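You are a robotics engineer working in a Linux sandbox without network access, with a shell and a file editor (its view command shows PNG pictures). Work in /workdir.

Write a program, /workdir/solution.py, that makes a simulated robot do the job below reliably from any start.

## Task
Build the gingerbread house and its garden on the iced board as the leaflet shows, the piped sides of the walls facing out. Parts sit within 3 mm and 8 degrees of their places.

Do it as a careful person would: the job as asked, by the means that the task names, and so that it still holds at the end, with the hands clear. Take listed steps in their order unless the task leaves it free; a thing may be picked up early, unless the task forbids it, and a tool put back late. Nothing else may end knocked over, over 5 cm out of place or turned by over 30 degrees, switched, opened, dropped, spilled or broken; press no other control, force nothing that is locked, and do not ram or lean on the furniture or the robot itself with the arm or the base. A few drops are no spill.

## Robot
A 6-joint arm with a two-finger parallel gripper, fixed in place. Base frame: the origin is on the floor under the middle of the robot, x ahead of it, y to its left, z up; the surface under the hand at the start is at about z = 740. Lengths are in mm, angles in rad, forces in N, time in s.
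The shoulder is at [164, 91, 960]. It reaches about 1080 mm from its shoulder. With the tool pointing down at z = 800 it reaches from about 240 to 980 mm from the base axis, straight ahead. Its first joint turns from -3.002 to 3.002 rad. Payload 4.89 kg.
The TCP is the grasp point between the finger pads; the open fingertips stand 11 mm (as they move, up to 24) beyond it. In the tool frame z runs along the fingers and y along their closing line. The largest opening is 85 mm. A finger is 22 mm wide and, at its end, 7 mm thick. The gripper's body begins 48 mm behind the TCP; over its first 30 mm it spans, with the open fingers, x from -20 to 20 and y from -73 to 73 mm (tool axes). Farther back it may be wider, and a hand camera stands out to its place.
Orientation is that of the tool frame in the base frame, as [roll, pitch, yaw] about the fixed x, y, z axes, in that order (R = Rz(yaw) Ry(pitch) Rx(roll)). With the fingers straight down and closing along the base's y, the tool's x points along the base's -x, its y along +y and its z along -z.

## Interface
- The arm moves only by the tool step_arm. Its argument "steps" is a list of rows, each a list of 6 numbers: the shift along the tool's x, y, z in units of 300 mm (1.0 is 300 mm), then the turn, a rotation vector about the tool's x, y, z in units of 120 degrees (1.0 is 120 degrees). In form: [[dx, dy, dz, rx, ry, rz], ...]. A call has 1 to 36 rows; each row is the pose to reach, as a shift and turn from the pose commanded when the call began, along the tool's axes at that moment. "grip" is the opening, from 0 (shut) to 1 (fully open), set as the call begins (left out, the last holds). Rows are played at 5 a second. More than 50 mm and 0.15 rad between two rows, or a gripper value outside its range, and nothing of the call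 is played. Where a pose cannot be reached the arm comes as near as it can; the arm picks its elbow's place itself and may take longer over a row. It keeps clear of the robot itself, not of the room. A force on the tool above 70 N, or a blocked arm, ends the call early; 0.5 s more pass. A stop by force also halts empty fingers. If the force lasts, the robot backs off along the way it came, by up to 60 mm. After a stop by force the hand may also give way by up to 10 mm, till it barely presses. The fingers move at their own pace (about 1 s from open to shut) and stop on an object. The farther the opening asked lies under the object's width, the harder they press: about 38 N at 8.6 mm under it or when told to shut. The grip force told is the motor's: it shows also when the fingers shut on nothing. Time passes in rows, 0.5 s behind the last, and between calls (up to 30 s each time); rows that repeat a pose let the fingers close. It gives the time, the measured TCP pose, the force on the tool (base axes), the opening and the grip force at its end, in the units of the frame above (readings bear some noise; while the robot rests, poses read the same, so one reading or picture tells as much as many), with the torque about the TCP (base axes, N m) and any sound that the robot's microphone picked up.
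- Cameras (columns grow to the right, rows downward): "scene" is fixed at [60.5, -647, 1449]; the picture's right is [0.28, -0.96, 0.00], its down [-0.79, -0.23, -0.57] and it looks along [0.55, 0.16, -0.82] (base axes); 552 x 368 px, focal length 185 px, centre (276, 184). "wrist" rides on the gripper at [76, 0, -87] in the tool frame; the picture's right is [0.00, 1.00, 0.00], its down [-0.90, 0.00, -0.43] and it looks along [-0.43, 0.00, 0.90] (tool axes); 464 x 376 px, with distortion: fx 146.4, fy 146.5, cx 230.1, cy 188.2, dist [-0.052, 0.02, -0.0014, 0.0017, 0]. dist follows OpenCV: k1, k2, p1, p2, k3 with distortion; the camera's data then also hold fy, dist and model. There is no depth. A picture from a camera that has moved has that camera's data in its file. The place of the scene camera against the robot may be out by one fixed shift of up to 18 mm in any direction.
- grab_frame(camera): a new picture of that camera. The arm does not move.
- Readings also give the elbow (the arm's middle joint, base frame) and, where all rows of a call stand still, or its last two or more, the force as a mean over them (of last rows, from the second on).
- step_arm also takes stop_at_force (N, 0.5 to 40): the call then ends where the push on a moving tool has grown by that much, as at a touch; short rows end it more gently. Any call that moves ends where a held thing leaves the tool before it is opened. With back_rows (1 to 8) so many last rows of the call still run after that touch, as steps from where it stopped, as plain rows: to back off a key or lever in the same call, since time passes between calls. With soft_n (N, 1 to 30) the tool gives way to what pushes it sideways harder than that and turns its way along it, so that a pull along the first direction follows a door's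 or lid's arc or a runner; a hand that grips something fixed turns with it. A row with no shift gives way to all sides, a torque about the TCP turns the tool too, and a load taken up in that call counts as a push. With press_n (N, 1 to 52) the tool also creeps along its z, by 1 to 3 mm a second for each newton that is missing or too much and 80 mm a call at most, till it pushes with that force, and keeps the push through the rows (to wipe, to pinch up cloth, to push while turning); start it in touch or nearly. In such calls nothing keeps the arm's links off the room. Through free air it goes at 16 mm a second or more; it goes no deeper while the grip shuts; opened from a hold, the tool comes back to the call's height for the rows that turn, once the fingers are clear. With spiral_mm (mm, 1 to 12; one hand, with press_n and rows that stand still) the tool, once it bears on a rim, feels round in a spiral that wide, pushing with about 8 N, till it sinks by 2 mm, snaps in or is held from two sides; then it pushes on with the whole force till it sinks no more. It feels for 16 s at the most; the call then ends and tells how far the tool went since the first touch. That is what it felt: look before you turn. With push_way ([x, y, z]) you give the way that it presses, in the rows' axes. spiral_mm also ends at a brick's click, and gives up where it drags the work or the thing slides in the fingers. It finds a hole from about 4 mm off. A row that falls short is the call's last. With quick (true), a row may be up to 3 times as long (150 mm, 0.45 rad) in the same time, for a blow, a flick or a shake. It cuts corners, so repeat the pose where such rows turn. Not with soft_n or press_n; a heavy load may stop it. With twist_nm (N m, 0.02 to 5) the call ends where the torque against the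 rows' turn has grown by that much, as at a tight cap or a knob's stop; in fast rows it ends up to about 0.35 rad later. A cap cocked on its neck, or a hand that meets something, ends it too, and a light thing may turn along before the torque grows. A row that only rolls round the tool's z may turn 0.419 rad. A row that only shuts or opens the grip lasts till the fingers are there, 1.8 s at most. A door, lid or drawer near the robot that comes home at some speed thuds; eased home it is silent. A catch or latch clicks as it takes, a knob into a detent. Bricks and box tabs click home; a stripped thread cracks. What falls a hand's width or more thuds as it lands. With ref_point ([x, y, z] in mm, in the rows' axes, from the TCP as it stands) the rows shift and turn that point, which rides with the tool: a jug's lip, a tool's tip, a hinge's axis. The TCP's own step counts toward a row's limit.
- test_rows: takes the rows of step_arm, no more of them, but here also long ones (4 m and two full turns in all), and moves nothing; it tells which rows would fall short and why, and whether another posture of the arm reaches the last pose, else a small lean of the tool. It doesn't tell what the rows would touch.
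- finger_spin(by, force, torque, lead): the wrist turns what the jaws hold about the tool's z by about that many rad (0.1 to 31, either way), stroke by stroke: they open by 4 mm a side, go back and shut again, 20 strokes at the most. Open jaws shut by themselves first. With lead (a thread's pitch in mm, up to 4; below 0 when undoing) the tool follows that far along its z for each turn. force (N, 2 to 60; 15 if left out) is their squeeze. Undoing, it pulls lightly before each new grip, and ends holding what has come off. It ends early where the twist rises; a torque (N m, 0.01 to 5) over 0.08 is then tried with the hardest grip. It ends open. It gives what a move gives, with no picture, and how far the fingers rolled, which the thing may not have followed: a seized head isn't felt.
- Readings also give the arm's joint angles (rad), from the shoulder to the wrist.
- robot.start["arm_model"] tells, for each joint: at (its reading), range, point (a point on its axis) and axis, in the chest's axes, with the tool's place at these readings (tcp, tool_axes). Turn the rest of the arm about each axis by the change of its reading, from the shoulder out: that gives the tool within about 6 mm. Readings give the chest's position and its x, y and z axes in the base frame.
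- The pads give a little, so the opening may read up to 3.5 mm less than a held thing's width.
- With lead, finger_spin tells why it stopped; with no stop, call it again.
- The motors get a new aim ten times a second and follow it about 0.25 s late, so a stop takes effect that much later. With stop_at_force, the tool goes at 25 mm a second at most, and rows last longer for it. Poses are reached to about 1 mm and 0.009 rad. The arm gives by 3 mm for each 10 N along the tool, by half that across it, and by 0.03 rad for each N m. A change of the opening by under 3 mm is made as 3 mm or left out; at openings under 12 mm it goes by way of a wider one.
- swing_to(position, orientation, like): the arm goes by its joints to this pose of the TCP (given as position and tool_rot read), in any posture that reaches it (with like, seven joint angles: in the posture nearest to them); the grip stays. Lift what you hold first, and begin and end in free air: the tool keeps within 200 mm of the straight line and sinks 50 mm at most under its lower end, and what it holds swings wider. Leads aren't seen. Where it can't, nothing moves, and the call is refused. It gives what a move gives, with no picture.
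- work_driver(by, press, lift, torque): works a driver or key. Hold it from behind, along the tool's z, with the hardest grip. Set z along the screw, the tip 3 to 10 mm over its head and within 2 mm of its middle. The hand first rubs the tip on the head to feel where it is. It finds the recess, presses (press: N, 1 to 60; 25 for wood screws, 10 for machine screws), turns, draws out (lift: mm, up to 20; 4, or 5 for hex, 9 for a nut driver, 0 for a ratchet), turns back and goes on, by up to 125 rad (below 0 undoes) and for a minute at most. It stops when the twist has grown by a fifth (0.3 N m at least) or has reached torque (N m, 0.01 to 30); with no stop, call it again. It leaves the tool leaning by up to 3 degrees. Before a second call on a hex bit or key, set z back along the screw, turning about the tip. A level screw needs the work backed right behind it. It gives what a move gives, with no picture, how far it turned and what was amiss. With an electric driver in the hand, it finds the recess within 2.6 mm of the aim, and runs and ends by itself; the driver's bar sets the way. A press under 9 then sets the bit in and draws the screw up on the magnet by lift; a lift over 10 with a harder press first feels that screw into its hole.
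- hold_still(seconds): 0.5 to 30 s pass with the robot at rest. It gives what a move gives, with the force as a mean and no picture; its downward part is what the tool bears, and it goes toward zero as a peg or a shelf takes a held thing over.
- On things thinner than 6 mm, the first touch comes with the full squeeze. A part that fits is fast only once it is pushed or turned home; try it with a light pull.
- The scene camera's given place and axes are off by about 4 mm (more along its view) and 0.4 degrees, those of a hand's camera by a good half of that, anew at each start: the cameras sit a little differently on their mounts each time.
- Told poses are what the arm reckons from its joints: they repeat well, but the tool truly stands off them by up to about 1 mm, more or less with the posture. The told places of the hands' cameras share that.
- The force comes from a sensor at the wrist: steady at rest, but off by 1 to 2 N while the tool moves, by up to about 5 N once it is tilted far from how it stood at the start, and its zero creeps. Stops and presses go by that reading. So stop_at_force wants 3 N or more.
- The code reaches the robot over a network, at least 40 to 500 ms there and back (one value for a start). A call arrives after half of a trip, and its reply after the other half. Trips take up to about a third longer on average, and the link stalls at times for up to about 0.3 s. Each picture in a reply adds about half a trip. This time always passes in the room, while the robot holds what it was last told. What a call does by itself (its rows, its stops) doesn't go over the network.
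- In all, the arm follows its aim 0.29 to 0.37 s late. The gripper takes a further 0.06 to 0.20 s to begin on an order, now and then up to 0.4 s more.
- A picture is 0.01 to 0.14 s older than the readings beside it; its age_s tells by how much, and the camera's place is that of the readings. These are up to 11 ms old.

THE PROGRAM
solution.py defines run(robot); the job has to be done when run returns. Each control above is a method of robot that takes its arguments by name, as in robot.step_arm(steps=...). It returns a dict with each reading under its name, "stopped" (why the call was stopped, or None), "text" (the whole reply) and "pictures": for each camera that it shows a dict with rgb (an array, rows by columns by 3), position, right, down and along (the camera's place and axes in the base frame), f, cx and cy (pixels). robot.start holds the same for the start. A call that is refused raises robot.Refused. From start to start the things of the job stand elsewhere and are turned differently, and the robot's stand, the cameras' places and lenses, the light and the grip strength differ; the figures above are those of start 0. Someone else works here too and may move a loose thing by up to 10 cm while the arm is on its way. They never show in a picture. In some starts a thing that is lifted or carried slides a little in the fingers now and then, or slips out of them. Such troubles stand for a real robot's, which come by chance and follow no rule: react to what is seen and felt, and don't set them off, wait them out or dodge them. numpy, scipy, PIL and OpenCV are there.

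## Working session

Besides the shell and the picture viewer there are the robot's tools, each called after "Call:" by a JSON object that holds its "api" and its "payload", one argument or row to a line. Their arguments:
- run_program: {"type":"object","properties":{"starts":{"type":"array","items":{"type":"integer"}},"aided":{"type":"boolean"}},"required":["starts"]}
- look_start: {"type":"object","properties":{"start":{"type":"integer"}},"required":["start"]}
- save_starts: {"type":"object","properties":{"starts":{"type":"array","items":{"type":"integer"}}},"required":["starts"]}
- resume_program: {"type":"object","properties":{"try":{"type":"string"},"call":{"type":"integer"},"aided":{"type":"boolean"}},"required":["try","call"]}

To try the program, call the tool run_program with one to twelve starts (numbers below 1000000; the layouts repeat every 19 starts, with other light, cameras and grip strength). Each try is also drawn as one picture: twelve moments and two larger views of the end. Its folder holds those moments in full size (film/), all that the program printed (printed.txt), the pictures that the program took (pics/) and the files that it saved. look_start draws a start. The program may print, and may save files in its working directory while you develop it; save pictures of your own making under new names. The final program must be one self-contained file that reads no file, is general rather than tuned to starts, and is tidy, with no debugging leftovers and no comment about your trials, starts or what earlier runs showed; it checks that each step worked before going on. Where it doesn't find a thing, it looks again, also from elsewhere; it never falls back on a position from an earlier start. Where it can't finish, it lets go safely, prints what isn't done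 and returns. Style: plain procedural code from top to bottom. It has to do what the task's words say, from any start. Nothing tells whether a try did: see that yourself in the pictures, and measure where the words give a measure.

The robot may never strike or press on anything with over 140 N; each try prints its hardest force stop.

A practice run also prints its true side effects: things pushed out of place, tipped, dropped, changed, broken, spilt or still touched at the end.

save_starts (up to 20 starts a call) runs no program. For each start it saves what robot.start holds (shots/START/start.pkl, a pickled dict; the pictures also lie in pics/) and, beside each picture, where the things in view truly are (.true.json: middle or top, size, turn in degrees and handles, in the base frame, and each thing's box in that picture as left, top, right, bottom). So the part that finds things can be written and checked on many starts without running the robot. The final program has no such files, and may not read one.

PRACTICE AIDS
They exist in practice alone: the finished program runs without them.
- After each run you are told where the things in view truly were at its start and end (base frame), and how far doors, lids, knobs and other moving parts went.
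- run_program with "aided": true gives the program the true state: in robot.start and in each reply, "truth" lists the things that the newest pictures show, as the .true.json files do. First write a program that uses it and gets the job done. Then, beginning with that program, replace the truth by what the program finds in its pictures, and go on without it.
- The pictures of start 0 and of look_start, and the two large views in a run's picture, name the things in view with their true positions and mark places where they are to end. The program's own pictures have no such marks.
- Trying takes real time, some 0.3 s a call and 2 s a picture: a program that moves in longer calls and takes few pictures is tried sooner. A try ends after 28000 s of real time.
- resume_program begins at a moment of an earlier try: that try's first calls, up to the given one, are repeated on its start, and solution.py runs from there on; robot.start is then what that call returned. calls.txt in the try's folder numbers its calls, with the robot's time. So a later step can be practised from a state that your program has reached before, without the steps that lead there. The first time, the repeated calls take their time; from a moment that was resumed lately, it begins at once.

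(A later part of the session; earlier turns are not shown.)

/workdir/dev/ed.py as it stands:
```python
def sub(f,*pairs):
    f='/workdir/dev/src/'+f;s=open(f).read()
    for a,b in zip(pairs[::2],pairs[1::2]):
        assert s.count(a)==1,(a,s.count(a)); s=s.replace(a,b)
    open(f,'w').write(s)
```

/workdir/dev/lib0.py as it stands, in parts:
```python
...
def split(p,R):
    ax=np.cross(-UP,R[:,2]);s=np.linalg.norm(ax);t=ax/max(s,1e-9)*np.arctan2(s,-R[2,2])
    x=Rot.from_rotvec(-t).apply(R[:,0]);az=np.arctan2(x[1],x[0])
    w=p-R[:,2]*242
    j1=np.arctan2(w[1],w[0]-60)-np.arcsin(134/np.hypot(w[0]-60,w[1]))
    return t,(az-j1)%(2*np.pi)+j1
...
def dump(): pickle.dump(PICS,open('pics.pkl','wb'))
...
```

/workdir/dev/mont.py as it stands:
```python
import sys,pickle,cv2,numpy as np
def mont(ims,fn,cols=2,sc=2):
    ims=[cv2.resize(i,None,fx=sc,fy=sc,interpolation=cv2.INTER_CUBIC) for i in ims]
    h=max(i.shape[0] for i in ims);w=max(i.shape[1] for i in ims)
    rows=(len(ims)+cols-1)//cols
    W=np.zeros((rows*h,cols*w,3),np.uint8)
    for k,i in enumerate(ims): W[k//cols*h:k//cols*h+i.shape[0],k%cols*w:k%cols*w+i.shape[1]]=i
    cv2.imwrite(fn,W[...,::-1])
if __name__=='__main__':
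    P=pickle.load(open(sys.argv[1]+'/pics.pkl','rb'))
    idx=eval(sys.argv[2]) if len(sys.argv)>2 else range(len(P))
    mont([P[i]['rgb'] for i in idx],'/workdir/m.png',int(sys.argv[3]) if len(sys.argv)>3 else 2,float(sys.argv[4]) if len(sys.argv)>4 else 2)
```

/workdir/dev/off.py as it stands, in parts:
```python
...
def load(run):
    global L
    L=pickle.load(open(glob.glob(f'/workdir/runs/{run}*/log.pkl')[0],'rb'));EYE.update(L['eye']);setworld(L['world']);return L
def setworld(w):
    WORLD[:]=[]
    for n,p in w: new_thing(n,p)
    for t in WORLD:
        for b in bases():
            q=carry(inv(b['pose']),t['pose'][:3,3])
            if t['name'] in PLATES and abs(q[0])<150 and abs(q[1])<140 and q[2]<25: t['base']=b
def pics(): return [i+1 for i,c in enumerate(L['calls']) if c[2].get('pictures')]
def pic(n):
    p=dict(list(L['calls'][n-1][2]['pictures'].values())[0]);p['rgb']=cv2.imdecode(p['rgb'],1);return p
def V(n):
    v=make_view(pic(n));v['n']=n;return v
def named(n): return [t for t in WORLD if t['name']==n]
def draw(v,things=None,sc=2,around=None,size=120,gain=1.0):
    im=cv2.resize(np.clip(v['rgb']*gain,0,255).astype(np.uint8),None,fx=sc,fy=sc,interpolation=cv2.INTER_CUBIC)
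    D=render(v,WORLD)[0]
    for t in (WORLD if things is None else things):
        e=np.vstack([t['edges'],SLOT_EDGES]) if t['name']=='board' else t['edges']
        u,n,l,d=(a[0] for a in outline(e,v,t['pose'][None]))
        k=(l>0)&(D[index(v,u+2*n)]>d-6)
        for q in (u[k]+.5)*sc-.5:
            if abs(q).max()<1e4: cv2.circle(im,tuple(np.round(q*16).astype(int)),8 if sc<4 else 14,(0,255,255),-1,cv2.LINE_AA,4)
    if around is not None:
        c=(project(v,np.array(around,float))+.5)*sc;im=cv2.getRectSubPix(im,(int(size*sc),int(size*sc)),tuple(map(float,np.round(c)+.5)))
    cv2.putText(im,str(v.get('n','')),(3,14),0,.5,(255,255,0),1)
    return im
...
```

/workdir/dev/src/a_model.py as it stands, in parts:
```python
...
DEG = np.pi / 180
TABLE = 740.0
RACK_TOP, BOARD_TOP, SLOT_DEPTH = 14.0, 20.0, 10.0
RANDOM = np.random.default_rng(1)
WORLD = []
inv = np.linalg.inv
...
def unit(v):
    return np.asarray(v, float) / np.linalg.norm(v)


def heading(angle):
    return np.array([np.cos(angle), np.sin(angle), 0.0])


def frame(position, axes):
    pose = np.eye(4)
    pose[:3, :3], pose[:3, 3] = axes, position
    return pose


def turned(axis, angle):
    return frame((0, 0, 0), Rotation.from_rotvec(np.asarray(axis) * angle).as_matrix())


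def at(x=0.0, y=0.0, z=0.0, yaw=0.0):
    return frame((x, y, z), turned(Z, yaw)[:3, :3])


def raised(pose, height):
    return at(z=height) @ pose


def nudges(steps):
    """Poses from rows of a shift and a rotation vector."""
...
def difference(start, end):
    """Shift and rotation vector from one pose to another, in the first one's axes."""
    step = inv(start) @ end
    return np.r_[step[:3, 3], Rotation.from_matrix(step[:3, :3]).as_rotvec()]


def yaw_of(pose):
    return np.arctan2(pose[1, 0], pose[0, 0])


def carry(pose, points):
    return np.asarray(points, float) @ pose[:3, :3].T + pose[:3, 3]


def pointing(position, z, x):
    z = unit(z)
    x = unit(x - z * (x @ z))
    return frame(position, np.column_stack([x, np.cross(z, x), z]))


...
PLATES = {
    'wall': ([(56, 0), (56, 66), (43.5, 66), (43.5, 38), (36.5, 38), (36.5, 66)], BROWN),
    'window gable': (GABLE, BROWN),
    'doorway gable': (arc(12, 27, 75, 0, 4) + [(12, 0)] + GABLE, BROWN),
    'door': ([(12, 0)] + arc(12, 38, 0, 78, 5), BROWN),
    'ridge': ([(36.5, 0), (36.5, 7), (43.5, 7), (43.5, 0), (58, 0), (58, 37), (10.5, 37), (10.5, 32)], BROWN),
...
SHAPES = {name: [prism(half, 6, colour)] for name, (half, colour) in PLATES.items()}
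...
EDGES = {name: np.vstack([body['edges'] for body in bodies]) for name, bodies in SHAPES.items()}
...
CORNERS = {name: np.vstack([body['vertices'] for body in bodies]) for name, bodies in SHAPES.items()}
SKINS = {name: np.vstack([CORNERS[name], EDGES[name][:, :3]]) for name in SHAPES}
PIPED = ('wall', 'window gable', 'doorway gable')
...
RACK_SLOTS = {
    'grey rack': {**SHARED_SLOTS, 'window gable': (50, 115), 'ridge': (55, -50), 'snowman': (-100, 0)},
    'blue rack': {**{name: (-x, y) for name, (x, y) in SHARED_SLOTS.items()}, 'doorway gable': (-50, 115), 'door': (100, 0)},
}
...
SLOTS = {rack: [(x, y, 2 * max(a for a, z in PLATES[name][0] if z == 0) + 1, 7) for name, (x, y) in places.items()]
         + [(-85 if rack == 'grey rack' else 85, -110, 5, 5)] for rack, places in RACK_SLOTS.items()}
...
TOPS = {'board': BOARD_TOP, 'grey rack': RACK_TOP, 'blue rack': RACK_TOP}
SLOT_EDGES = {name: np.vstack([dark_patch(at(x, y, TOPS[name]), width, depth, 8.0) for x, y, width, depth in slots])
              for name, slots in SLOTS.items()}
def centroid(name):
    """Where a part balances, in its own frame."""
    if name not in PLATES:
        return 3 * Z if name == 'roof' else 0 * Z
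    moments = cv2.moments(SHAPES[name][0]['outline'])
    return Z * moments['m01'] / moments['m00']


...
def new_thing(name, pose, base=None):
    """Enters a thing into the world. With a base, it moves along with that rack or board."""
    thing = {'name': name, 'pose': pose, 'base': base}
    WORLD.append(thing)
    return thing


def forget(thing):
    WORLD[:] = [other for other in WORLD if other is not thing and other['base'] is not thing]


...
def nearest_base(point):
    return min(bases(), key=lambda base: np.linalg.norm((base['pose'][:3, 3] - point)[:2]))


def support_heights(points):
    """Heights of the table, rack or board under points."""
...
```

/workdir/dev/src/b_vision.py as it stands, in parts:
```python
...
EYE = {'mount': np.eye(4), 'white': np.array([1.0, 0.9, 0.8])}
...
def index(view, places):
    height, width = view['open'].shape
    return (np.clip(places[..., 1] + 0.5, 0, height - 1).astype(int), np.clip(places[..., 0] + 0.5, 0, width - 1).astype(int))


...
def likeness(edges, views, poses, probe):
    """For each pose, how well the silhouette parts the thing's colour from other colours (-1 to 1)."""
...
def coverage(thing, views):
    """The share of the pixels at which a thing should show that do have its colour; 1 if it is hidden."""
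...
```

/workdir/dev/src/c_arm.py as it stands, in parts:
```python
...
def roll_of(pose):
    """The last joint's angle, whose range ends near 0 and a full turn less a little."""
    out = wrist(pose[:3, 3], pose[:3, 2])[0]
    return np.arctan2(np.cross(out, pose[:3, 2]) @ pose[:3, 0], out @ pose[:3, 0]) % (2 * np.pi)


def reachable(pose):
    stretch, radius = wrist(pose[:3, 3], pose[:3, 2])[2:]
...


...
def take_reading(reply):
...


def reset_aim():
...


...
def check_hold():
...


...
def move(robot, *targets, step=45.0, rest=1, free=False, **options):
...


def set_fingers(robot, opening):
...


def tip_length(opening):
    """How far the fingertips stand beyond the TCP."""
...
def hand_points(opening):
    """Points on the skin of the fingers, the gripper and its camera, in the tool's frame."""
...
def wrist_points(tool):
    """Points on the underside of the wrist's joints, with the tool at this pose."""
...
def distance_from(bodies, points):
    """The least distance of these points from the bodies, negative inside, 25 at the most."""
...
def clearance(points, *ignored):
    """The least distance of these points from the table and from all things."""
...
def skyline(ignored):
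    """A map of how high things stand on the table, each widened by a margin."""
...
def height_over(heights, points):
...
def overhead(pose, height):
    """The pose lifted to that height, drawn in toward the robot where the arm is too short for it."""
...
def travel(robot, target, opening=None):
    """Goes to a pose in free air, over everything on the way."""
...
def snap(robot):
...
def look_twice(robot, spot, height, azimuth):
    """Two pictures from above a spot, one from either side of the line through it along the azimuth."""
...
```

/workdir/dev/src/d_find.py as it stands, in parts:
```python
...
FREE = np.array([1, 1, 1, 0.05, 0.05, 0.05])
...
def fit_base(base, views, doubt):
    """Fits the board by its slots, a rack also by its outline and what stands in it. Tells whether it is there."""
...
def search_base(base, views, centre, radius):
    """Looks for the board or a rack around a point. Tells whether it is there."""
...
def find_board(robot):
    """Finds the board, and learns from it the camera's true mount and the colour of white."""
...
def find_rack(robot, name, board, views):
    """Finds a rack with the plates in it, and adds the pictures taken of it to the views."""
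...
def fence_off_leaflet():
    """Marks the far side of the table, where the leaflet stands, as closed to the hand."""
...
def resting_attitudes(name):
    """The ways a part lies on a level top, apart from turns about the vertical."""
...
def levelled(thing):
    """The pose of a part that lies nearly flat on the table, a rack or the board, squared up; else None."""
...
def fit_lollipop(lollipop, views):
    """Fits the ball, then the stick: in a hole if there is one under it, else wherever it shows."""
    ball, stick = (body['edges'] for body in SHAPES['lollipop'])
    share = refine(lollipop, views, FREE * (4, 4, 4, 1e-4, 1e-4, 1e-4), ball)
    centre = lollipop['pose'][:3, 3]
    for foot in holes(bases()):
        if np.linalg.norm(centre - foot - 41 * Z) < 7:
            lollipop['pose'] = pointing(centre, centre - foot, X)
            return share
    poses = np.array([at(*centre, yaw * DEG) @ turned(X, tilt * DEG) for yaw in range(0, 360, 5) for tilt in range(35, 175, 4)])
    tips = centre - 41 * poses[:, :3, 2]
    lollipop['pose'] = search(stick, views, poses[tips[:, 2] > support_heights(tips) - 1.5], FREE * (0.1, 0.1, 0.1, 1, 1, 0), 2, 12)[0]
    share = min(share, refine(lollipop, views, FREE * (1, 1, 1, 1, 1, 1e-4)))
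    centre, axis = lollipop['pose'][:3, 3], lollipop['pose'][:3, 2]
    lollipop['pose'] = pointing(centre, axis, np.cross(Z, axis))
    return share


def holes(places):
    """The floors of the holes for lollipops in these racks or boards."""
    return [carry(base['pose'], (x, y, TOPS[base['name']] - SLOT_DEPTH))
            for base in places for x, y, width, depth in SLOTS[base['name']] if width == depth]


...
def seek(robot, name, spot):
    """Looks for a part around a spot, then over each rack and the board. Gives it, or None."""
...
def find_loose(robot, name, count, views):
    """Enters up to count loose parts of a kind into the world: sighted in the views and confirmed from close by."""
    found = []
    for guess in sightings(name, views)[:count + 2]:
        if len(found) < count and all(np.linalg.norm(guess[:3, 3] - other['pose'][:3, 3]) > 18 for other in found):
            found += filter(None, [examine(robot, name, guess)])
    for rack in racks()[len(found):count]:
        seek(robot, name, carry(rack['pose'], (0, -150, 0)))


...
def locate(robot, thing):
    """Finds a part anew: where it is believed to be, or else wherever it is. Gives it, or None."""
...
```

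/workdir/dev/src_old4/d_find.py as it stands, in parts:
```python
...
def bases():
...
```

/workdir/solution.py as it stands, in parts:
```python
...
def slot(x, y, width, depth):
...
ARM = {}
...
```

```bash
cd /workdir && cat > dev/src/e_plan.py <<'E'
# ---------------------------------------------------------------- the ways to hold a part

# Opposite points (x, z, x, z) on a plate's edge by which it can be taken when it lies flat.
EDGE_PAIRS = {
    'wall': [(x, 0, x, 66) for x in (0, 14, -14, 28, -28)],
    'window gable': [(52, 0, 59.5, 53), (-52, 0, -59.5, 53)],
    'doorway gable': [(52, 0, 59.5, 53), (-52, 0, -59.5, 53)],
    'door': [(-12, 24, 12, 24), (-12, 33, 12, 33), (0, 0, 0, 49.7)],
    'ridge': [(x, 0, x, 37) for x in (18, -18, 28, -28)],
    'forked tree': [(-23.5, 32, 23.5, 32), (-30, 10, 30, 10), (6, 0, 6, 70), (-6, 0, -6, 70)],
    'pointed tree': [(-23.5, 22, 23.5, 22), (-17.5, 42, 17.5, 42), (-30, 0, 30, 0)],
    'man': [(-21, 44.5, 21, 44.5), (0, 0, 0, 67.3)],
    'snowman': [(-14.3, 28, 14.3, 28), (0, 0, 0, 63)],
    'fence': [(-40, 16, 40, 16), (-40, 28, 40, 28)] + [(x, 0, x, 38) for x in (0, 17, -17)],
}


def hold(cost, point, closing, approach, width, depth=0.0, aside=0.0, firm=False, rough=False):
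    """A hold with fingers that close along one direction and point along another, given in the part's frame.

    The point lies between the pads, depth behind the fingertips and aside of their middle.
    A firm hold bears the full squeeze. A rough one is good only for setting the part down for a better one.
    """
    pinch = frame(point, np.column_stack([np.cross(closing, approach), closing, approach]))
    return {'cost': cost, 'pinch': pinch, 'hand': pinch @ at(-aside, 0, depth - tip_length(width)),
            'width': width, 'firm': firm, 'rough': rough}


def spun(vector, axis, degrees):
    return turned(axis, degrees * DEG)[:3, :3] @ vector


def face_holds(name):
    """Holds on a plate's faces, from all round it; the more of it between the pads, the better."""
    middle, body = centroid(name), SHAPES[name][0]
    pad = np.array([(x, back) for x in np.linspace(-10, 10, 11) for back in range(1, 36, 2)])
    found = []
    for angle in range(0, 360, 15):
        approach = spun(-Z, Y, angle)
        across = np.cross(Y, approach)
        for offset in range(-48, 49, 6):
            strip = SKINS[name][abs((SKINS[name] - middle) @ across - offset) < 20] - middle
            for depth in (13.5, 17.5, 23, 29, 35) if len(strip) else ():
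                tips = middle + offset * across + ((strip @ approach).min() + depth) * approach
                area = 4 * (body['distance'](tips + pad @ [across, -approach]) < 0).sum()
                if area > 110:
                    found.append(hold(500 / area + abs(offset) / 8, tips, Y, approach, 6, firm=True))
    return found


def edge_holds(name, pairs, normal):
    """Holds on opposite edges, with the fingers square to the face or leaning over it."""
    found = []
    for a, b in np.array(pairs, float):
        closing, width, point = unit(b - a), np.linalg.norm(b - a), (a + b) / 2
        lever = np.linalg.norm(np.cross(centroid(name) - point, closing))
        for inward in (normal, -normal):
            for lean, aside in [(0, 0), (0, 7), (0, -7)] + [(side * lean, None) for side in (1, -1) for lean in (20, 35, 45, 52)]:
                approach = spun(inward, closing, lean)
                aside = 11 * np.sign(np.cross(closing, approach) @ inward) if lean else aside
                found += [hold(2 + lever / 15 + cost + abs(aside) / 10, point + beyond * inward, closing, approach, width,
                               aside=aside, rough=name != 'roof' or lean != 0) for beyond, cost in ((1.8, 0), (0.4, 4))]
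    return found


def lollipop_holds(pose):
    """Holds on the ball, and from the ball to the stick's end, with the fingers closing level."""
    down = -pose[2, :3]
    level = X if down[2] > -0.95 else unit(np.cross(down, Y))
    found = []
    for turn in range(0, 180, 15):
        closing = spun(level, down, turn)
        found += [hold(5 * abs(closing[2]) + 25 / depth + abs(aside) / 6, 0 * Z, closing, spun(down, closing, lean), 18, depth, aside, firm=True)
                  for lean in (0, 15, -15, 30, -30, 40, -40, 50, -50)
                  for depth, aside in ((12, 0), (7, 0), (5, 5.5), (5, -5.5), (4, 7), (4, -7), (2.5, 0))]
    if abs(down[2]) < 0.25:
        along = np.cross(down, X) * np.sign(np.cross(down, X)[2])
        found += [hold(9 + abs(aside) / 6, -15.8 * along, along, down, 50, 8.1, aside, rough=True) for aside in (0, 4, -4, 7, -7)]
    return found


@lru_cache(maxsize=None)
def fixed_holds(name):
    if name == 'roof':
        return edge_holds(name, [((x, -33, 3), (x, 33, 3)) for x in range(-48, 49, 12)], Z)
    if name == 'chimney':
        return [hold(cost + extra, 4 * Z, closing, spun(-Z, closing, lean), width, depth)
                for cost, closing, width in ((0, X, 22), (1, Y, 20)) for lean in range(-180, 180, 5)
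                for extra, depth in ((0, 4), (0.5, 1.5), (1, -0.5))]
    return face_holds(name) + edge_holds(name, [((a, 0, b), (c, 0, d)) for a, b, c, d in EDGE_PAIRS[name]], Y)


def holds(name, pose):
    """All holds on a part at a pose, each with the hand either way round."""
    found = lollipop_holds(pose) if name == 'lollipop' else fixed_holds(name)
    return found + [{**one, 'hand': one['hand'] * (-1, -1, 1, 1)} for one in found]


# ---------------------------------------------------------------- choosing a hold and a place

def opening_for(width):
    return min(width + 9, 85)


@lru_cache(maxsize=None)
def swept_hand(width):
    """Points of the open hand on its way in."""
    return np.vstack([hand_points(opening_for(width)) - Z * back for back in (0, 12, 28)])


def fits_hand(name, option):
    """Tells whether the hand gets round the part itself."""
    return (distance_from(SHAPES[name], carry(option['hand'], swept_hand(option['width']))) > 1
            and distance_from(SHAPES[name], carry(option['hand'], hand_points(option['width']))) > -0.7)


def strain(tool, width, thing, heights):
    """A cost for the little room that the hand has at a pose; infinite if it cannot get there."""
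    if not all(reachable(pose) for pose in (tool, raised(tool, 25), tool @ at(z=-40))) or height_over(heights, wrist_points(tool)) < 8:
        return np.inf
    room = clearance(carry(tool, np.vstack([swept_hand(width), hand_points(width)])), thing)
    return np.inf if room < 0.8 else 4 / min(room, 8) + 3 * (abs(roll_of(tool) - np.pi) > 150 * DEG)


def lean_cost(upright):
    """A cost for leaning the tool, given the cosine of its lean."""
    lean = np.arccos(np.clip(upright, -1, 1)) / DEG
    return np.where(lean < 58, (lean / 30) ** 2, np.inf)


def choose_hold(thing, pose, places, rough, shuffle=0.0):
    """The best plan to take a part from a pose and set it down at one of the places (cost, pose), or None."""
    options = [option for option in holds(thing['name'], pose) if rough or not option['rough']]
    hands, goals = np.array([option['hand'] for option in options]), np.array([goal for _, goal in places])
    bounds = (np.array([option['cost'] for option in options]) + RANDOM.uniform(0, shuffle, len(options))
              + lean_cost(-hands[:, :3, 2] @ pose[2, :3]) + lean_cost(-goals[:, 2, :3] @ hands[:, :3, 2].T)
              + np.array([[cost] for cost, _ in places])).T
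    heights, best, least = skyline(thing), None, np.inf
    for k in np.argsort(bounds.min(1)):
        if bounds[k].min() + 1 >= least:
            break
        option, tool = options[k], pose @ hands[k]
        taking = strain(tool, option['width'], thing, heights)
        if taking == np.inf or not fits_hand(thing['name'], option):
            continue
        for g in np.argsort(bounds[k])[:40]:
            if bounds[k, g] + taking + 0.5 >= least:
                break
            there = goals[g] @ hands[k]
            cost = bounds[k, g] + taking + strain(there, option['width'], thing, heights) + abs(roll_of(tool) - roll_of(there)) / 10
            if cost < least:
                best, least = {**option, 'cost': cost, 'tool': tool, 'goal': goals[g]}, cost
    return best


def stood(name, attitude):
    """The attitude moved to stand on the origin, and the length along x of what would be inside a slot."""
    skin = carry(attitude, SKINS[name])
    foot = skin[skin[:, 2] < skin[:, 2].min() + SLOT_DEPTH - 0.5]
    return at(*-(foot.min(0) + foot.max(0))[:2] / 2, -foot[:, 2].min()) @ attitude, np.ptp(foot[:, 0])


def side_stances(name):
    """The attitudes, other than on its foot, in which a flat part can stand in a slot along x."""
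    if name == 'roof':
        return [pointing((0, 0, 0), Y, Z), pointing((0, 0, 0), Y, -Z)]
    hull = cv2.convexHull(SHAPES[name][0]['outline'])[:, 0] - centroid(name)[::2]
    sides = [(a, unit(b - a), np.linalg.norm(b - a)) for a, b in zip(hull, np.roll(hull, -1, 0))]
    return [turned(Y, np.arctan2(way[1], way[0])) for a, way, length in sides if 4 < -a @ way < length - 4 and way[0] < 0.99]


def free_places(thing, places):
    """Those of the places (cost, pose, base) in which a part stays clear of other things, costed by room and distance."""
    found = []
    for cost, pose, base in places:
        skin = carry(pose, SKINS[thing['name']])
        room = clearance(skin[skin[:, 2] > TABLE + RACK_TOP] + 25 * Z * (skin[:, 2].max() < 0), thing, base) if skin[:, 2].min() < 0 else 0
        found.append((cost, pose))
    return found


E
python - <<'E'
f='/workdir/dev/src/e_plan.py';s=open(f).read()
s=s[:s.index('def free_places')]+'''def if_free(thing, base, cost, pose):
    """A list with the place (cost, pose) on a rack or the board, or an empty one if other things are in the way."""
    skin = carry(pose, SKINS[thing['name']])
    room = min(distance_from(SHAPES[other['name']], carry(inv(other['pose']), skin))
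               for other in WORLD if other is not thing and other is not base)
    return [(cost + 15 / room + np.linalg.norm(pose[:3, 3] - thing['pose'][:3, 3]) / 300, pose)] if room > 5 else []


def slot_places(thing, attitudes):
    """The free slots of the racks in which a part can stand in one of the attitudes."""
    return [place for stance, foot in (stood(thing['name'], attitude) for attitude in attitudes)
            for rack in racks() for x, y, length, _ in SLOTS[rack['name']] if length > foot + 0.9 for yaw in (0, np.pi)
            for place in if_free(thing, rack, 3 * (length < foot + 8), rack['pose'] @ at(x, y, RACK_TOP - SLOT_DEPTH, yaw) @ stance)]


def flat_places(thing, attitudes):
    """The free places on the front of the racks and the board at which a part can lie in one of the attitudes."""
    spots = [(rack, x, -95) for rack in racks() for x in (-45, 0, 45)] + [(base, -5, -62) for base in bases() if base['name'] == 'board']
    return [place for stance, _ in (stood(thing['name'], attitude) for attitude in attitudes)
            for base, x, y in spots for yaw in range(0, 360, 30)
            for place in if_free(thing, base, 2 * (base['name'] == 'board'), base['pose'] @ at(x, y, TOPS[base['name']], yaw * DEG) @ stance)]


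def parking_stages(thing):
    """Places at which a part can be set down for a new hold, in groups from the most useful one on."""
    name, resting = thing['name'], resting_attitudes(thing['name'])
    if name in PLATES:
        stages = [slot_places(thing, [at()]), slot_places(thing, side_stances(name)), flat_places(thing, resting)]
    elif name == 'roof':
        stages = [flat_places(thing, resting), slot_places(thing, side_stances(name))]
    elif name == 'chimney':
        stages = [flat_places(thing, resting[:1]), flat_places(thing, resting[1:])]
    else:
        stages = [[(cost, pose @ turn) for cost, pose in flat_places(thing, resting) for turn in symmetries(name)]]
    return [places for places in stages if places]


def symmetries(name):
    """The turns about its own z that leave a part as it is."""
    count = 1 if name in PIPED else 24 if name == 'lollipop' else 2
    return [at(yaw=2 * np.pi * k / count) for k in range(count)]


def pose_gap(name, first, second):
    """How far apart two poses of a part are: at its middle, and in angle."""
    middle = (CORNERS[name].min(0) + CORNERS[name].max(0)) / 2
    angle = min(np.linalg.norm(difference(first, second @ turn)[3:]) for turn in symmetries(name))
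    if name == 'lollipop':
        angle = np.arccos(min(1, first[:3, 2] @ second[:3, 2]))
    return np.linalg.norm(carry(first, middle) - carry(second, middle)), angle


def choose_detour(thing, goals, shuffle):
    """A plan that sets a part down where it can be taken on toward its goal, or None."""
    name, stages = thing['name'], parking_stages(thing)
    for rank, places in enumerate(stages):
        plans = []
        for _ in range(12):
            plan = len(plans) < 3 and places and choose_hold(thing, thing['pose'], places, True, shuffle)
            if not plan:
                break
            pose = plan['goal'] if name != 'lollipop' else pointing(plan['goal'][:3, 3], plan['goal'][:3, 2], np.cross(Z, plan['goal'][:3, 2]))
            ahead = [(goals, False)] * (name not in PLATES or rank == 0) + [(better, True) for better in stages[:rank]]
            onward = next(filter(None, (choose_hold(thing, pose, *target) for target in ahead)), None)
            if onward:
                plans.append((plan['cost'] + onward['cost'], plan))
            axes = slice(2, 3) if name == 'lollipop' else slice(0, 3)
            places = [(cost, other) for cost, other in places
                      if np.linalg.norm(other[:3, 3] - pose[:3, 3]) > 100 or not np.allclose(other[:3, axes], pose[:3, axes], atol=0.1)]
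        if plans:
            return min(plans, key=lambda pair: pair[0])[1]
    return None


'''
open(f,'w').write(s)
E
cat > dev/src/f_do.py <<'E'
# ---------------------------------------------------------------- taking and setting down

def squeeze(robot, plan):
    """Closes the fingers, only lightly unless the hold is firm. Tells whether they have the part."""
    width = plan['width']
    if plan['firm']:
        set_fingers(robot, 0)
        return width - 4 < ARM['opening'] < width + 1.5
    for under in (2, 3, 4, 5):
        set_fingers(robot, width - under)
        if ARM['squeeze'] > 3:
            return ARM['opening'] < width + 3
        set_fingers(robot, width + 3)
    return False


def let_go(robot, width):
    ARM['held'] = None
    set_fingers(robot, opening_for(width))
    move(robot, ARM['aim'] @ at(z=-40), step=15, rest=0)


def take(robot, thing, plan):
    """Grips a part and lifts it free. Tells whether that worked."""
    tool = plan['tool']
    travel(robot, tool @ at(z=-40), opening_for(plan['width']))
    if coverage(thing, [snap(robot)]) < 0.35:
        return False
    move(robot, tool, step=5, rest=2, free=True, stop_at_force=5)
    if np.linalg.norm(difference(tool, ARM['pose'])[:3]) > 2 or not squeeze(robot, plan):
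        let_go(robot, plan['width'])
        return False
    ARM['grip'] = inv(tool @ nudges(difference(tool, ARM['pose']) * (1, 0, 1, 0, 1, 0))[0]) @ thing['pose']
    ARM['held'], thing['base'] = thing, None
    move(robot, raised(tool, 16), step=8, rest=0)
    return True


def correct_grip(plan, view):
    """Measures in a picture how far a part that is held by its edges has swung between the fingers."""
    thing, pinch = ARM['held'], plan['pinch']
    swings = np.array([thing['pose'] @ pinch @ turned(Y, angle * DEG) @ inv(pinch) for angle in range(-70, 71, 2)])
    scores = likeness(EDGES[thing['name']], [view], swings, 3) - abs(np.arange(-70, 71, 2)) / 700
    thing['pose'] = swings[scores.argmax()]
    if refine(thing, [view], np.array([1, 0.3, 1, 0.02, 0.06, 0.02]), pivot=pinch) > 0.3:
        ARM['grip'] = inv(ARM['pose']) @ thing['pose']


def bear_down(robot, tool, height, plan):
    """Lowers the held part toward a height over its goal until it bears on something. Gives the height reached."""
    move(robot, raised(tool, height), step=3 if plan['firm'] else 1.5, rest=2, stop_at_force=4)
    return ARM['pose'][2, 3] - tool[2, 3]


def sink(robot, tool, plan):
    """Lowers the held part toward its goal for as long as it yields. Gives the height over the goal."""
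    height, before = bear_down(robot, tool, -1, plan), np.inf
    while 1.5 < height < before - 1:
        height, before = bear_down(robot, tool, -1, plan), height
    return height


def slide_in_fingers(robot, tool, height, plan):
    """How far the held part has slid down, felt by touching the top beside its slot. Ends over the slot."""
    beside = at(*nearest_base(tool[:3, 3])['pose'][:3, :3] @ (3.5, 3.5, 0)) @ tool
    move(robot, raised(tool, height + 13), raised(beside, height + 13), step=8)
    rim = bear_down(robot, beside, height - 3, plan)
    move(robot, raised(beside, rim + 8), raised(tool, rim + 8), rest=2, free=True)
    return rim - SLOT_DEPTH


def spiral(robot, tool, height):
    """Feels round under a light push for the slot. Gives the tool's goal, moved to where the slot was found, or None."""
    down = ARM['aim'][:3, :3].T @ -Z
    take_reading(robot.step_arm(steps=[[0] * 6] * 5, press_n=6, spiral_mm=4, push_way=down.tolist()))
    reset_aim()
    check_hold()
    if ARM['pose'][2, 3] - tool[2, 3] > height - 2:
        return None
    corners = carry(ARM['grip'], CORNERS[ARM['held']['name']])
    foot = corners[corners @ down > (corners @ down).max() - 3].mean(0)
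    return at(*(carry(ARM['pose'], foot) - carry(tool, foot))[:2]) @ tool


def peck(robot, tool, height, plan, count):
    """Tries spots ever farther round for the slot. Gives the tool's goal, moved to where the slot was found, or None."""
    for k in range(1, count + 1):
        tried = at(*(0.3 + 0.55 * np.sqrt(k)) * heading(2.4 * k)) @ tool
        move(robot, raised(ARM['aim'], 3), raised(tried, height + 3), rest=0)
        if bear_down(robot, tried, height - 3.5, plan) < height - 2.2:
            return tried
    return None


def seat(robot, tool, gates, plan):
    """Lowers the held part to its goal. Tells whether it got in far enough to be let go.

    Gates are the heights over the goal at which the part has to find into a slot.
    """
    height = sink(robot, tool, plan)
    if gates == [SLOT_DEPTH] and SLOT_DEPTH - 1.5 < height < SLOT_DEPTH + 4:
        tool = raised(tool, slide_in_fingers(robot, tool, height, plan))
        height = sink(robot, tool, plan)
    for _ in gates:
        if height < gates[-1] - 1.5:
            break
        engaged = height < gates[0] - 1.5
        if plan['width'] == 6:
            tool = spiral(robot, tool, height)
        else:
            tool = peck(robot, tool, height, plan, 8 if engaged else 26)
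        if tool is None:
            return engaged
        height = sink(robot, tool, plan)
    return True


def gates_at(name, pose):
    """The gates of a place that is at most in a slot of a rack or the board."""
    corners = carry(pose, CORNERS[name])
    return [SLOT_DEPTH] if (corners[:, 2] - support_heights(corners)).min() < -6 else []


def set_down(robot, goal, gates, plan):
    """Carries the held part to a pose and lowers it there. Tells whether it may be let go."""
    thing, base = ARM['held'], nearest_base(goal[:3, 3])
    place, hover = inv(base['pose']) @ goal, max(gates, default=8) + 14
    tool = goal @ inv(ARM['grip'])
    for _ in range(3):
        travel(robot, raised(tool, hover))
        view, thing['pose'], before = snap(robot), ARM['pose'] @ ARM['grip'], tool
        if plan['rough'] and thing['name'] != 'lollipop':
            correct_grip(plan, view)
        if not fit_base(base, [view], 0.5):
            search_base(base, [view], base['pose'][:3, 3], 140)
        tool = base['pose'] @ place @ inv(ARM['grip'])
        if np.linalg.norm(difference(before, tool) * (1, 1, 1, 60, 60, 60)) < 2.5:
            break
        if strain(tool, plan['width'], thing, skyline(thing)) == np.inf:
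            return False
    move(robot, raised(tool, hover - 2), free=True)
    seated = seat(robot, tool, gates, plan)
    thing['pose'] = base['pose'] @ place
    if not seated:
        move(robot, raised(tool, hover), step=8)
    return seated


def transfer(robot, thing, plan, gates):
    """Takes a part and sets it down as planned, or else puts it back. Tells whether it is at the plan's goal."""
    origin = thing['pose']
    if not take(robot, thing, plan):
        return False
    arrived = set_down(robot, plan['goal'], gates, plan)
    if not arrived and not set_down(robot, origin, gates_at(thing['name'], origin), plan):
        put_down_here(robot)
    let_go(robot, plan['width'])
    return arrived


def put_down_here(robot):
    """Lowers the held part until it bears on whatever is under it."""
    lowest = carry(ARM['pose'] @ ARM['grip'], CORNERS[ARM['held']['name']])[:, 2].min()
    move(robot, raised(ARM['aim'], TABLE - lowest), step=3, stop_at_force=4)
    ARM['held']['pose'] = ARM['pose'] @ ARM['grip']


def seek_dropped(robot):
    """Looks for the part that has just left the fingers. Gives it, or None."""
    thing, ARM['held'] = ARM['held'], None
    spot = carry(ARM['pose'] @ ARM['grip'], centroid(thing['name']))
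    forget(thing)
    move(robot, overhead(ARM['aim'], ARM['aim'][2, 3] + 40), step=20, grip=0.5)
    return seek(robot, thing['name'], spot)


E
cat > dev/src/g_run.py <<'E'
# ---------------------------------------------------------------- the job

def roof_place(side):
    return at(29.9 * side, 50, 88.4) @ turned(Y, 40 * DEG * side) @ at(yaw=np.pi / 2)


# The leaflet's steps: the part, its place on the board, and the heights over that place at which
# it has to find into a slot.
LEAFLET = [
    ('wall', at(38, 50, 10, 90 * DEG), [10]),
    ('wall', at(-38, 50, 10, -90 * DEG), [10]),
    ('window gable', at(0, 90, 20, 180 * DEG), [56, 28]),
    ('doorway gable', at(0, 10, 20), [56, 28]),
    ('door', at(19, -14, 10, 90 * DEG), [10]),
    ('roof', roof_place(1), []),
    ('roof', roof_place(-1), []),
    ('ridge', at(0, 50, 92.5, 90 * DEG), [17.5, 7]),
    ('chimney', at(0, 50, 132), [15, 10, 5]),
    ('forked tree', at(110, 60, 10), [10]),
    ('forked tree', at(-110, 60, 10), [10]),
    ('pointed tree', at(110, 60, 20, 90 * DEG), [60, 30]),
    ('pointed tree', at(-110, 60, 20, 90 * DEG), [60, 30]),
    ('snowman', at(112, -30, 10), [10]),
    ('man', at(62, -45, 10), [10]),
    ('man', at(-75, -45, 10), [10]),
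    ('lollipop', at(26, -100, 51), [10]),
    ('lollipop', at(-26, -100, 51), [10]),
    ('fence', at(95, -100, 10), [10]),
    ('fence', at(-95, -100, 10), [10]),
]
# For the steps that build on others: those others.
RESTS_ON = {2: (0, 1), 3: (0, 1), 5: (2, 3), 6: (2, 3), 7: (5, 6), 8: (7,), 11: (9,), 12: (10,)}


def survey(robot):
    """Finds the board, the racks and the loose parts. Gives the board."""
    board, views = find_board(robot)
    for name in RACK_SLOTS:
        find_rack(robot, name, board, views)
    fence_off_leaflet()
    for name, count in (('roof', 2), ('lollipop', 2), ('chimney', 1)):
        find_loose(robot, name, count, views)
    return board


def is_at(thing, goal):
    distance, angle = pose_gap(thing['name'], thing['pose'], goal)
    return distance < 3 and angle < 8 * DEG


def build(robot, board, name, place, gates, spares):
    """Does one step of the leaflet with one of the spare parts. Gives that part once it is seen in its place, else None."""
    spot = carry(board['pose'], place[:3, 3])
    if spares:
        thing = locate(robot, min(spares, key=lambda spare: np.linalg.norm(spare['pose'][:3, 3] - spot)))
    else:
        thing = seek(robot, name, spot)
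    misses = 0
    for _ in range(14):
        if thing is None or misses > 4:
            break
        if is_at(thing, board['pose'] @ place):
            thing['base'] = board
            return thing
        goals = [(0, board['pose'] @ place @ turn) for turn in symmetries(name)]
        direct = (name not in PLATES or thing['base'] in racks()) and choose_hold(thing, thing['pose'], goals, False, misses)
        plan = direct or choose_detour(thing, goals, misses)
        try:
            if plan and transfer(robot, thing, plan, gates if direct else gates_at(name, plan['goal'])):
                thing['base'] = board if direct else None
            else:
                misses += 1 if plan else 3
            thing = locate(robot, thing)
        except Dropped:
            thing = seek_dropped(robot)
    return None


def disturbed(robot, board, done):
    """Looks over the board. Gives the steps whose parts do not seem to be in their places any more."""
    views = [view for y in (-70, 50) for view in look_twice(robot, carry(board['pose'], (0, y, 0)), TABLE + 290, yaw_of(board['pose']) + np.pi / 2)]
    fit_base(board, views, 2)
    amiss = []
    for step, thing in done.items():
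        refine(thing, views, FREE * (1, 1, 1, 0.3, 0.3, 0.3))
        if coverage(thing, views) < 0.5 or not is_at(thing, board['pose'] @ LEAFLET[step][1]):
            amiss.append(step)
    return amiss


def build_all(robot, done):
    """Follows the leaflet, and goes through it again for what could not be done or has been disturbed."""
    board = survey(robot)
    for _ in range(3):
        for step, (name, place, gates) in enumerate(LEAFLET):
            if step not in done and all(other in done for other in RESTS_ON.get(step, ())):
                spares = [thing for thing in WORLD if thing['name'] == name and all(thing is not used for used in done.values())]
                thing = build(robot, board, name, place, gates, spares)
                if thing:
                    done[step] = thing
        for step in disturbed(robot, board, done):
            del done[step]
        if len(done) == len(LEAFLET):
            return


def stop_safely(robot):
    """Sets down what is held, and lifts the hand clear."""
    try:
        if ARM['held']:
            put_down_here(robot)
    except Dropped:
        pass
    if ARM['held']:
        let_go(robot, ARM['opening'])
    move(robot, overhead(ARM['aim'], TABLE + 250))


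def run(robot):
    WORLD.clear()
    take_reading(robot.start)
    reset_aim()
    done = {}
    try:
        build_all(robot, done)
    except (Failed, robot.Refused) as trouble:
        print('Stopped:', trouble)
    stop_safely(robot)
    left = [name for step, (name, _, _) in enumerate(LEAFLET) if step not in done]
    print('Not in place: ' + ', '.join(left) if left else 'The house and its garden are built.')
E
cat > /tmp/e.py <<'E'
exec(open('dev/ed.py').read())
sub('g_run.py',"thing['base'] in racks())","any(thing['base'] is rack for rack in racks()))")
sub('d_find.py',"""    for rack in racks()[len(found):count]:
        seek(robot, name, carry(rack['pose'], (0, -150, 0)))
""","""    for _ in range(count - len(found)):
        seek(robot, name, carry(racks()[0]['pose'], (0, -150, 0)))
""","holes(bases())","holes()",'''def holes(places):
    """The floors of the holes for lollipops in these racks or boards."""''','''def holes():
    """The floors of the holes for lollipops."""''',"for base in places for x","for base in bases() for x")
E
python /tmp/e.py
cat > dev/dbg.py <<'E'


# ======== development wrapper
import pickle as _pk, time as _tm, traceback as _tb, builtins as _b
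_LOG={'calls':[],'fits':[],'plans':[],'marks':[]}
_EV=[]
np.set_printoptions(precision=2,suppress=True,linewidth=170)
_F=open('log.txt','w')
def print(*a,**k): _b.print(*a,**k,file=_F,flush=True)
def _p(T):
    z=T[:3,2];return '(%.1f,%.1f,%.1f yaw %.1f tilt %.1f)'%(*T[:3,3],np.degrees(yaw_of(T)),np.degrees(np.arccos(np.clip(z[2],-1,1))))
def _w(): return [(t['name'],t['pose'],t['base'] and t['base']['name']) for t in WORLD]
def _n(): return _LOG.get('n',0)
class _Rec:
    def __init__(s,r): s.r=r;s.start=r.start;s.Refused=r.Refused;s.n=0
    def __getattr__(s,k):
        def f(**kw):
            r=getattr(s.r,k)(**kw);s.n+=1
            q={a:b for a,b in r.items() if a!='pictures'}
            if r.get('pictures'):
                q['pictures']={c:{**p,'rgb':cv2.imencode('.png',p['rgb'])[1]} for c,p in r['pictures'].items()}
                for p in r['pictures'].values(): p['n']=s.n
            _LOG['calls'].append((k,kw,q,ARM.get('aim'),_w() if r.get('pictures') else None));_LOG['n']=s.n
            h=[l for l in r['text'].split('\n') if 'heard' in l]
            if h or (r.get('stopped') and 'changed by as much' not in r['stopped']): print('  !',s.n,(r['stopped'] or '')[:70],h)
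            return r
        return f
_mv=make_view
def make_view(p):
    v=_mv(p);v['n']=p.get('n',0);return v
_rf=refine
def refine(thing,views,sigma,edges=None,*a,**k):
    p0=thing['pose'];r=_rf(thing,views,sigma,edges,*a,**k);d=difference(p0,thing['pose'])
    print('     fit',thing['name'],[v['n'] for v in views],'share %.2f'%r,'d',np.r_[d[:3],np.degrees(d[3:])].round(1),_p(thing['pose']))
    _LOG['fits'].append(dict(name=thing['name'],views=[v['n'] for v in views],before=p0,pose=thing['pose'],share=r,eye=dict(EYE),world=_w()))
    return r
def _wrap(name,after,before=None):
    f=globals()[name]
    def g(*a,**k):
        if before: before(*a)
        t=_tm.process_time();r=f(*a,**k);s=after(r,*a)
        if s: print('  %s@%d:'%(name,_n()),s,'cpu %.0f'%(_tm.process_time()-t) if _tm.process_time()-t>4 else '')
        return r
    globals()[name]=g
def _ev(s): _EV.append(s);return s
def _pl(r,thing): 
    _LOG['plans'].append(dict(name=thing['name'],pose=thing['pose'],plan=r,world=_w(),n=_n()))
    return 'cost %.1f w %.0f tool %s -> %s goal %s'%(r['cost'],r['width'],_p(r['tool']),_p(r['goal']@r['hand']),_p(r['goal']))
_wrap('coverage',lambda r,t,v:'%s %.2f'%(t['name'],r))
_wrap('piping',lambda r,t,v,s:'%d %.3f'%(s,r))
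_wrap('sightings',lambda r,n,v,*a:'%s %s'%(n,[_p(p) for p in r[:4]]))
_wrap('examine',lambda r,ro,n,g:'%s %s %s'%(n,r and _p(r['pose']),r and r['base'] and r['base']['name']))
_wrap('seek',lambda r,ro,n,s:_ev('seek-'+n[:4]+('' if r else '-NONE')))
_wrap('confirm',lambda r,ro,t:None if r else _ev('unconf-'+t['name'][:4]))
_wrap('choose_detour',lambda r,t,*a:_ev('det-'+t['name'][:4]) if r else (_LOG['plans'].append(dict(name=t['name'],pose=t['pose'],plan=None,world=_w(),n=_n())),_ev('NOPLAN-'+t['name'][:4]))[1])
_wrap('transfer',lambda r,*a:None,lambda ro,t,p,g:print('  plan@%d'%_n(),_pl(p,t),g))
_wrap('take',lambda r,ro,t,p:'opening %.1f force %.1f'%(ARM['opening'],ARM['squeeze']) if r else _ev('miss-'+t['name'][:4]))
_wrap('sink',lambda r,ro,t,p:'%.1f xy %s'%(r,(ARM['pose'][:2,3]-t[:2,3]).round(1)))
_wrap('slide_in_fingers',lambda r,*a:'%.1f'%r)
_wrap('spiral',lambda r,*a:'ok' if r is not None else _ev('nospiral-'+ARM['held']['name'][:4]))
_wrap('peck',lambda r,ro,t,*a:'ok %s'%(r[:2,3]-t[:2,3]) if r is not None else _ev('nopeck-'+ARM['held']['name'][:4]))
_wrap('seek_dropped',lambda r,*a:None,lambda ro:print('  ',_ev('DROP-'+ARM['held']['name'][:4]),_p(ARM['pose'])))
_wrap('search_base',lambda r,b,*a:(_ev('rebase') if len(WORLD)>21 else '')+' %s %s'%(b['name'],r))
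_wrap('disturbed',lambda r,*a:_ev('amiss%s'%r) if r else 'none')
_wrap('build',lambda r,ro,b,n,p,*a:'done %s'%np.round(np.array(pose_gap(n,r['pose'],b['pose']@p))*(1,57.3),1) if r else _ev('FAIL-'+n[:4]),lambda ro,b,n,*a:print('=====',n,_n()))
_run=run
def run(robot):
    t0=_tm.time();rec=_Rec(robot)
    _LOG['start']=robot.start
    try: _run(rec)
    except Exception: print(_tb.format_exc());_ev('EXCEPTION')
    _LOG['world']=_w();_LOG['eye']=EYE
    _pk.dump(_LOG,open('log.pkl','wb'))
    print('EVENTS',' '.join(_EV))
    _b.print(' '.join(_EV)[-300:],'|',open('log.txt').read().split('\n')[-3][:100])
    _b.print('calls',rec.n,'real %.0f'%(_tm.time()-t0),'cpu %.0f'%_tm.process_time())
E
python - <<'E'
f='/workdir/dev/off.py';s=open(f).read()
a=s.index('def setworld');b=s.index('def pics')
s=s[:a]+'''def setworld(w):
    WORLD[:]=[]
    for e in w: new_thing(e[0],e[1])
    for t,e in zip(WORLD,w):
        if len(e)>2: t['base']=e[2] and named(e[2])[0]; continue
        for b in bases():
            q=carry(inv(b['pose']),t['pose'][:3,3])
            if t['name'] in PLATES and abs(q[0])<150 and abs(q[1])<140 and q[2]<25: t['base']=b
    if len(racks())==2 and not named('backdrop'): fence_off_leaflet()
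def at_pic(n): setworld(L['calls'][n-1][4])
'''+s[b:]
s=s.replace("e=np.vstack([t['edges'],SLOT_EDGES]) if t['name']=='board' else t['edges']","e=np.vstack([EDGES[t['name']],SLOT_EDGES[t['name']]]) if t['name'] in SLOTS else EDGES[t['name']]")
open(f,'w').write(s)
E
cat > dev/t_plan.py <<'E'
exec(open('dev/off.py').read())
for r in sys.argv[1:]:
    load(r); f=[f for f in L['fits'] if f['name']=='wall'][0]; setworld(f['world']); board=named('board')[0]; print('##',r)
    for t in named('lollipop'):
        c,a=t['pose'][:3,3],t['pose'][:3,2]
        if a[2]<.95:
            t['pose']=pointing(c,a,np.cross(Z,a)); l=levelled(t)
            if l is not None: t['pose']=l
    used=[]
    for name,place,gates in LEAFLET:
        sp=[t for t in named(name) if not any(t is u for u in used)]
        if not sp: continue
        thing=min(sp,key=lambda s:np.linalg.norm(s['pose'][:3,3]-carry(board['pose'],place[:3,3]))); used.append(thing)
        goals=[(0,board['pose']@place@t) for t in symmetries(name)]
        for k in range(3):
            t0=time.time(); d=choose_hold(thing,thing['pose'],goals,False); p=d or choose_detour(thing,goals,0)
            if name not in PLATES or r==sys.argv[1] or not d:
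                print(name,'%.1fs'%(time.time()-t0),'tilt %.0f'%np.degrees(np.arccos(thing['pose'][2,2])),'direct' if d else 'DETOUR',p and 'cost %.1f w %d tips %s appr %s lean %.0f->%.0f'%(p['cost'],p['width'],carry(p['hand'],(0,0,tip_length(p['width']))).round(1),p['hand'][:3,2].round(2),np.degrees(np.arccos(-p['tool'][2,2])),np.degrees(np.arccos(-(p['goal']@p['hand'])[2,2]))))
            if not p: break
            thing['pose']=p['goal']
            if d: break
            if name=='lollipop': c,a=thing['pose'][:3,3],thing['pose'][:3,2]; thing['pose']=pointing(c,a,np.cross(Z,a))
        thing['pose']=goals[0][1]
E
python dev/t_plan.py 019_start190 019_start193 019_start195 019_start197 2>&1 | cut -c1-150
```

```text
/workdir/dev/t_plan.py:18: RuntimeWarning: invalid value encountered in arccos
  print(name,'%.1fs'%(time.time()-t0),'tilt %.0f'%np.degrees(np.arccos(thing['pose'][2,2])),'direct' if d else 'DETOUR',p and 'cost %.1f w %d tips %s 
## 019_start190
wall 0.2s tilt 0 direct cost 1.7 w 6 tips [ 0.  0. 31.] appr [ 0.  0. -1.] lean 0->0
wall 0.0s tilt 0 direct cost 1.7 w 6 tips [ 0.  0. 31.] appr [ 0.  0. -1.] lean 0->0
window gable 0.2s tilt 0 direct cost 2.0 w 6 tips [ 0.  0. 55.] appr [ 0.  0. -1.] lean 0->0
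doorway gable 0.1s tilt 0 direct cost 1.8 w 6 tips [ 0.  0. 55.] appr [ 0.  0. -1.] lean 0->0
door 0.6s tilt 0 direct cost 4.0 w 6 tips [ 6.   0.  26.7] appr [ 0.  0. -1.] lean 0->0
roof 0.1s tilt 0 direct cost 7.6 w 66 tips [0.  0.  1.2] appr [ 0.  0. -1.] lean 0->40
roof 0.1s tilt 0 direct cost 7.6 w 66 tips [0.  0.  1.2] appr [ 0.  0. -1.] lean 0->40
ridge 0.9s tilt 0 direct cost 5.4 w 6 tips [ 0.   0.  23.5] appr [ 0.  0. -1.] lean 0->0
chimney 0.1s tilt 0 direct cost 1.1 w 22 tips [0. 0. 0.] appr [ 0.  0. -1.] lean 0->0
forked tree 0.1s tilt 0 direct cost 1.8 w 6 tips [ 0.  0. 35.] appr [ 0.  0. -1.] lean 0->0
forked tree 0.0s tilt 0 direct cost 1.8 w 6 tips [ 0.  0. 35.] appr [ 0.  0. -1.] lean 0->0
pointed tree 0.7s tilt 0 direct cost 5.6 w 6 tips [ 0.   0.  62.5] appr [ 0.  0. -1.] lean 0->0
pointed tree 0.5s tilt 0 direct cost 5.6 w 6 tips [ 0.   0.  62.5] appr [ 0.  0. -1.] lean 0->0
snowman 0.1s tilt 0 direct cost 1.8 w 6 tips [ 0.  0. 28.] appr [ 0.  0. -1.] lean 0->0
man 0.2s tilt 0 direct cost 2.0 w 6 tips [ 0.   0.  38.3] appr [ 0.  0. -1.] lean 0->0
man 0.0s tilt 0 direct cost 1.8 w 6 tips [ 0.   0.  32.3] appr [ 0.  0. -1.] lean 0->0
lollipop 0.4s tilt 80 direct cost 15.0 w 18 tips [-2.   4.  -6.7] appr [-0.2  -0.51 -0.84] lean 50->33
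lollipop 0.4s tilt 1 direct cost 3.1 w 18 tips [ -0.1   0.1 -12. ] appr [-0.01  0.01 -1.  ] lean 0->1
fence 0.2s tilt 0 direct cost 3.1 w 6 tips [ 0.  0. 15.] appr [ 0.  0. -1.] lean 0->0
fence 0.1s tilt 0 direct cost 3.1 w 6 tips [ 0.  0. 15.] appr [ 0.  0. -1.] lean 0->0
## 019_start193
roof 50.4s tilt 0 DETOUR cost 12.6 w 66 tips [-7.8  0.   9. ] appr [-0.71  0.   -0.71] lean 45->45
roof 29.9s tilt 90 DETOUR cost 7.9 w 66 tips [-6.8  0.   9.9] appr [-0.79  0.   -0.62] lean 38->38
roof 27.9s tilt 90 DETOUR cost 7.9 w 66 tips [-6.8  0.   9.9] appr [-0.79  0.   -0.62] lean 38->38
lollipop 0.4s tilt 1 direct cost 3.1 w 18 tips [ -0.2   0.1 -12. ] appr [-0.02  0.01 -1.  ] lean 0->1
lollipop 1.8s tilt 153 DETOUR None
## 019_start195
window gable 12.4s tilt 0 DETOUR cost 6.0 w 6 tips [-6.6  0.  44.4] appr [ 0.71  0.   -0.71] lean 45->29
window gable 9.9s tilt 74 DETOUR cost 2.6 w 6 tips [-29.9   0.   45.7] appr [ 0.97  0.   -0.26] lean 1->1
window gable 10.0s tilt 74 DETOUR cost 2.6 w 6 tips [-29.9   0.   45.7] appr [ 0.97  0.   -0.26] lean 1->1
roof 0.2s tilt 0 direct cost 9.1 w 66 tips [-19.    0.    1.2] appr [ 0.  0. -1.] lean 0->40
roof 0.1s tilt 0 direct cost 9.2 w 66 tips [-19.    0.    1.2] appr [ 0.  0. -1.] lean 0->40
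chimney 0.0s tilt nan direct cost 1.1 w 22 tips [0. 0. 0.] appr [ 0.  0. -1.] lean nan->0
forked tree 16.0s tilt 0 DETOUR cost 3.8 w 6 tips [-1.6  0.  35.7] appr [ 0.26  0.   -0.97] lean 15->19
forked tree 15.3s tilt 34 DETOUR cost 2.7 w 6 tips [-2.2  0.  33.5] appr [ 0.5   0.   -0.87] lean 4->4
forked tree 15.5s tilt 34 DETOUR cost 2.7 w 6 tips [-2.2  0.  33.5] appr [ 0.5   0.   -0.87] lean 4->4
forked tree 21.2s tilt 0 DETOUR cost 3.7 w 6 tips [ 1.6  0.  35.7] appr [-0.26  0.   -0.97] lean 15->19
forked tree 21.2s tilt 34 DETOUR cost 2.7 w 6 tips [ 2.2  0.  33.5] appr [-0.5   0.   -0.87] lean 4->4
forked tree 21.1s tilt 34 DETOUR cost 2.7 w 6 tips [ 2.2  0.  33.5] appr [-0.5   0.   -0.87] lean 4->4
lollipop 0.4s tilt 80 direct cost 12.4 w 18 tips [ 0.  -0.3 -7.4] appr [ 0.   -0.77 -0.64] lean 30->50
lollipop 1.2s tilt 80 DETOUR None
## 019_start197
roof 0.1s tilt 19 direct cost 13.2 w 66 tips [0.  0.  2.6] appr [ 0.  0. -1.] lean 19->40
roof 28.2s tilt 0 DETOUR cost 12.8 w 66 tips [7.8 0.  9. ] appr [ 0.71  0.   -0.71] lean 45->45
roof 14.5s tilt 90 DETOUR cost 7.9 w 66 tips [6.8 0.  9.9] appr [ 0.79  0.   -0.62] lean 38->38
roof 14.6s tilt 90 DETOUR cost 7.9 w 66 tips [6.8 0.  9.9] appr [ 0.79  0.   -0.62] lean 38->38
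chimney 0.0s tilt 0 direct cost 1.0 w 22 tips [0. 0. 0.] appr [ 0.  0. -1.] lean 0->0
pointed tree 19.0s tilt 0 DETOUR None
lollipop 0.2s tilt 1 direct cost 3.1 w 18 tips [ -0.   -0.2 -12. ] appr [-0.   -0.02 -1.  ] lean 0->1
lollipop 0.3s tilt 80 direct cost 14.1 w 18 tips [-1.9 -0.4 -7.2] appr [-0.13 -0.77 -0.62] lean 30->51
```

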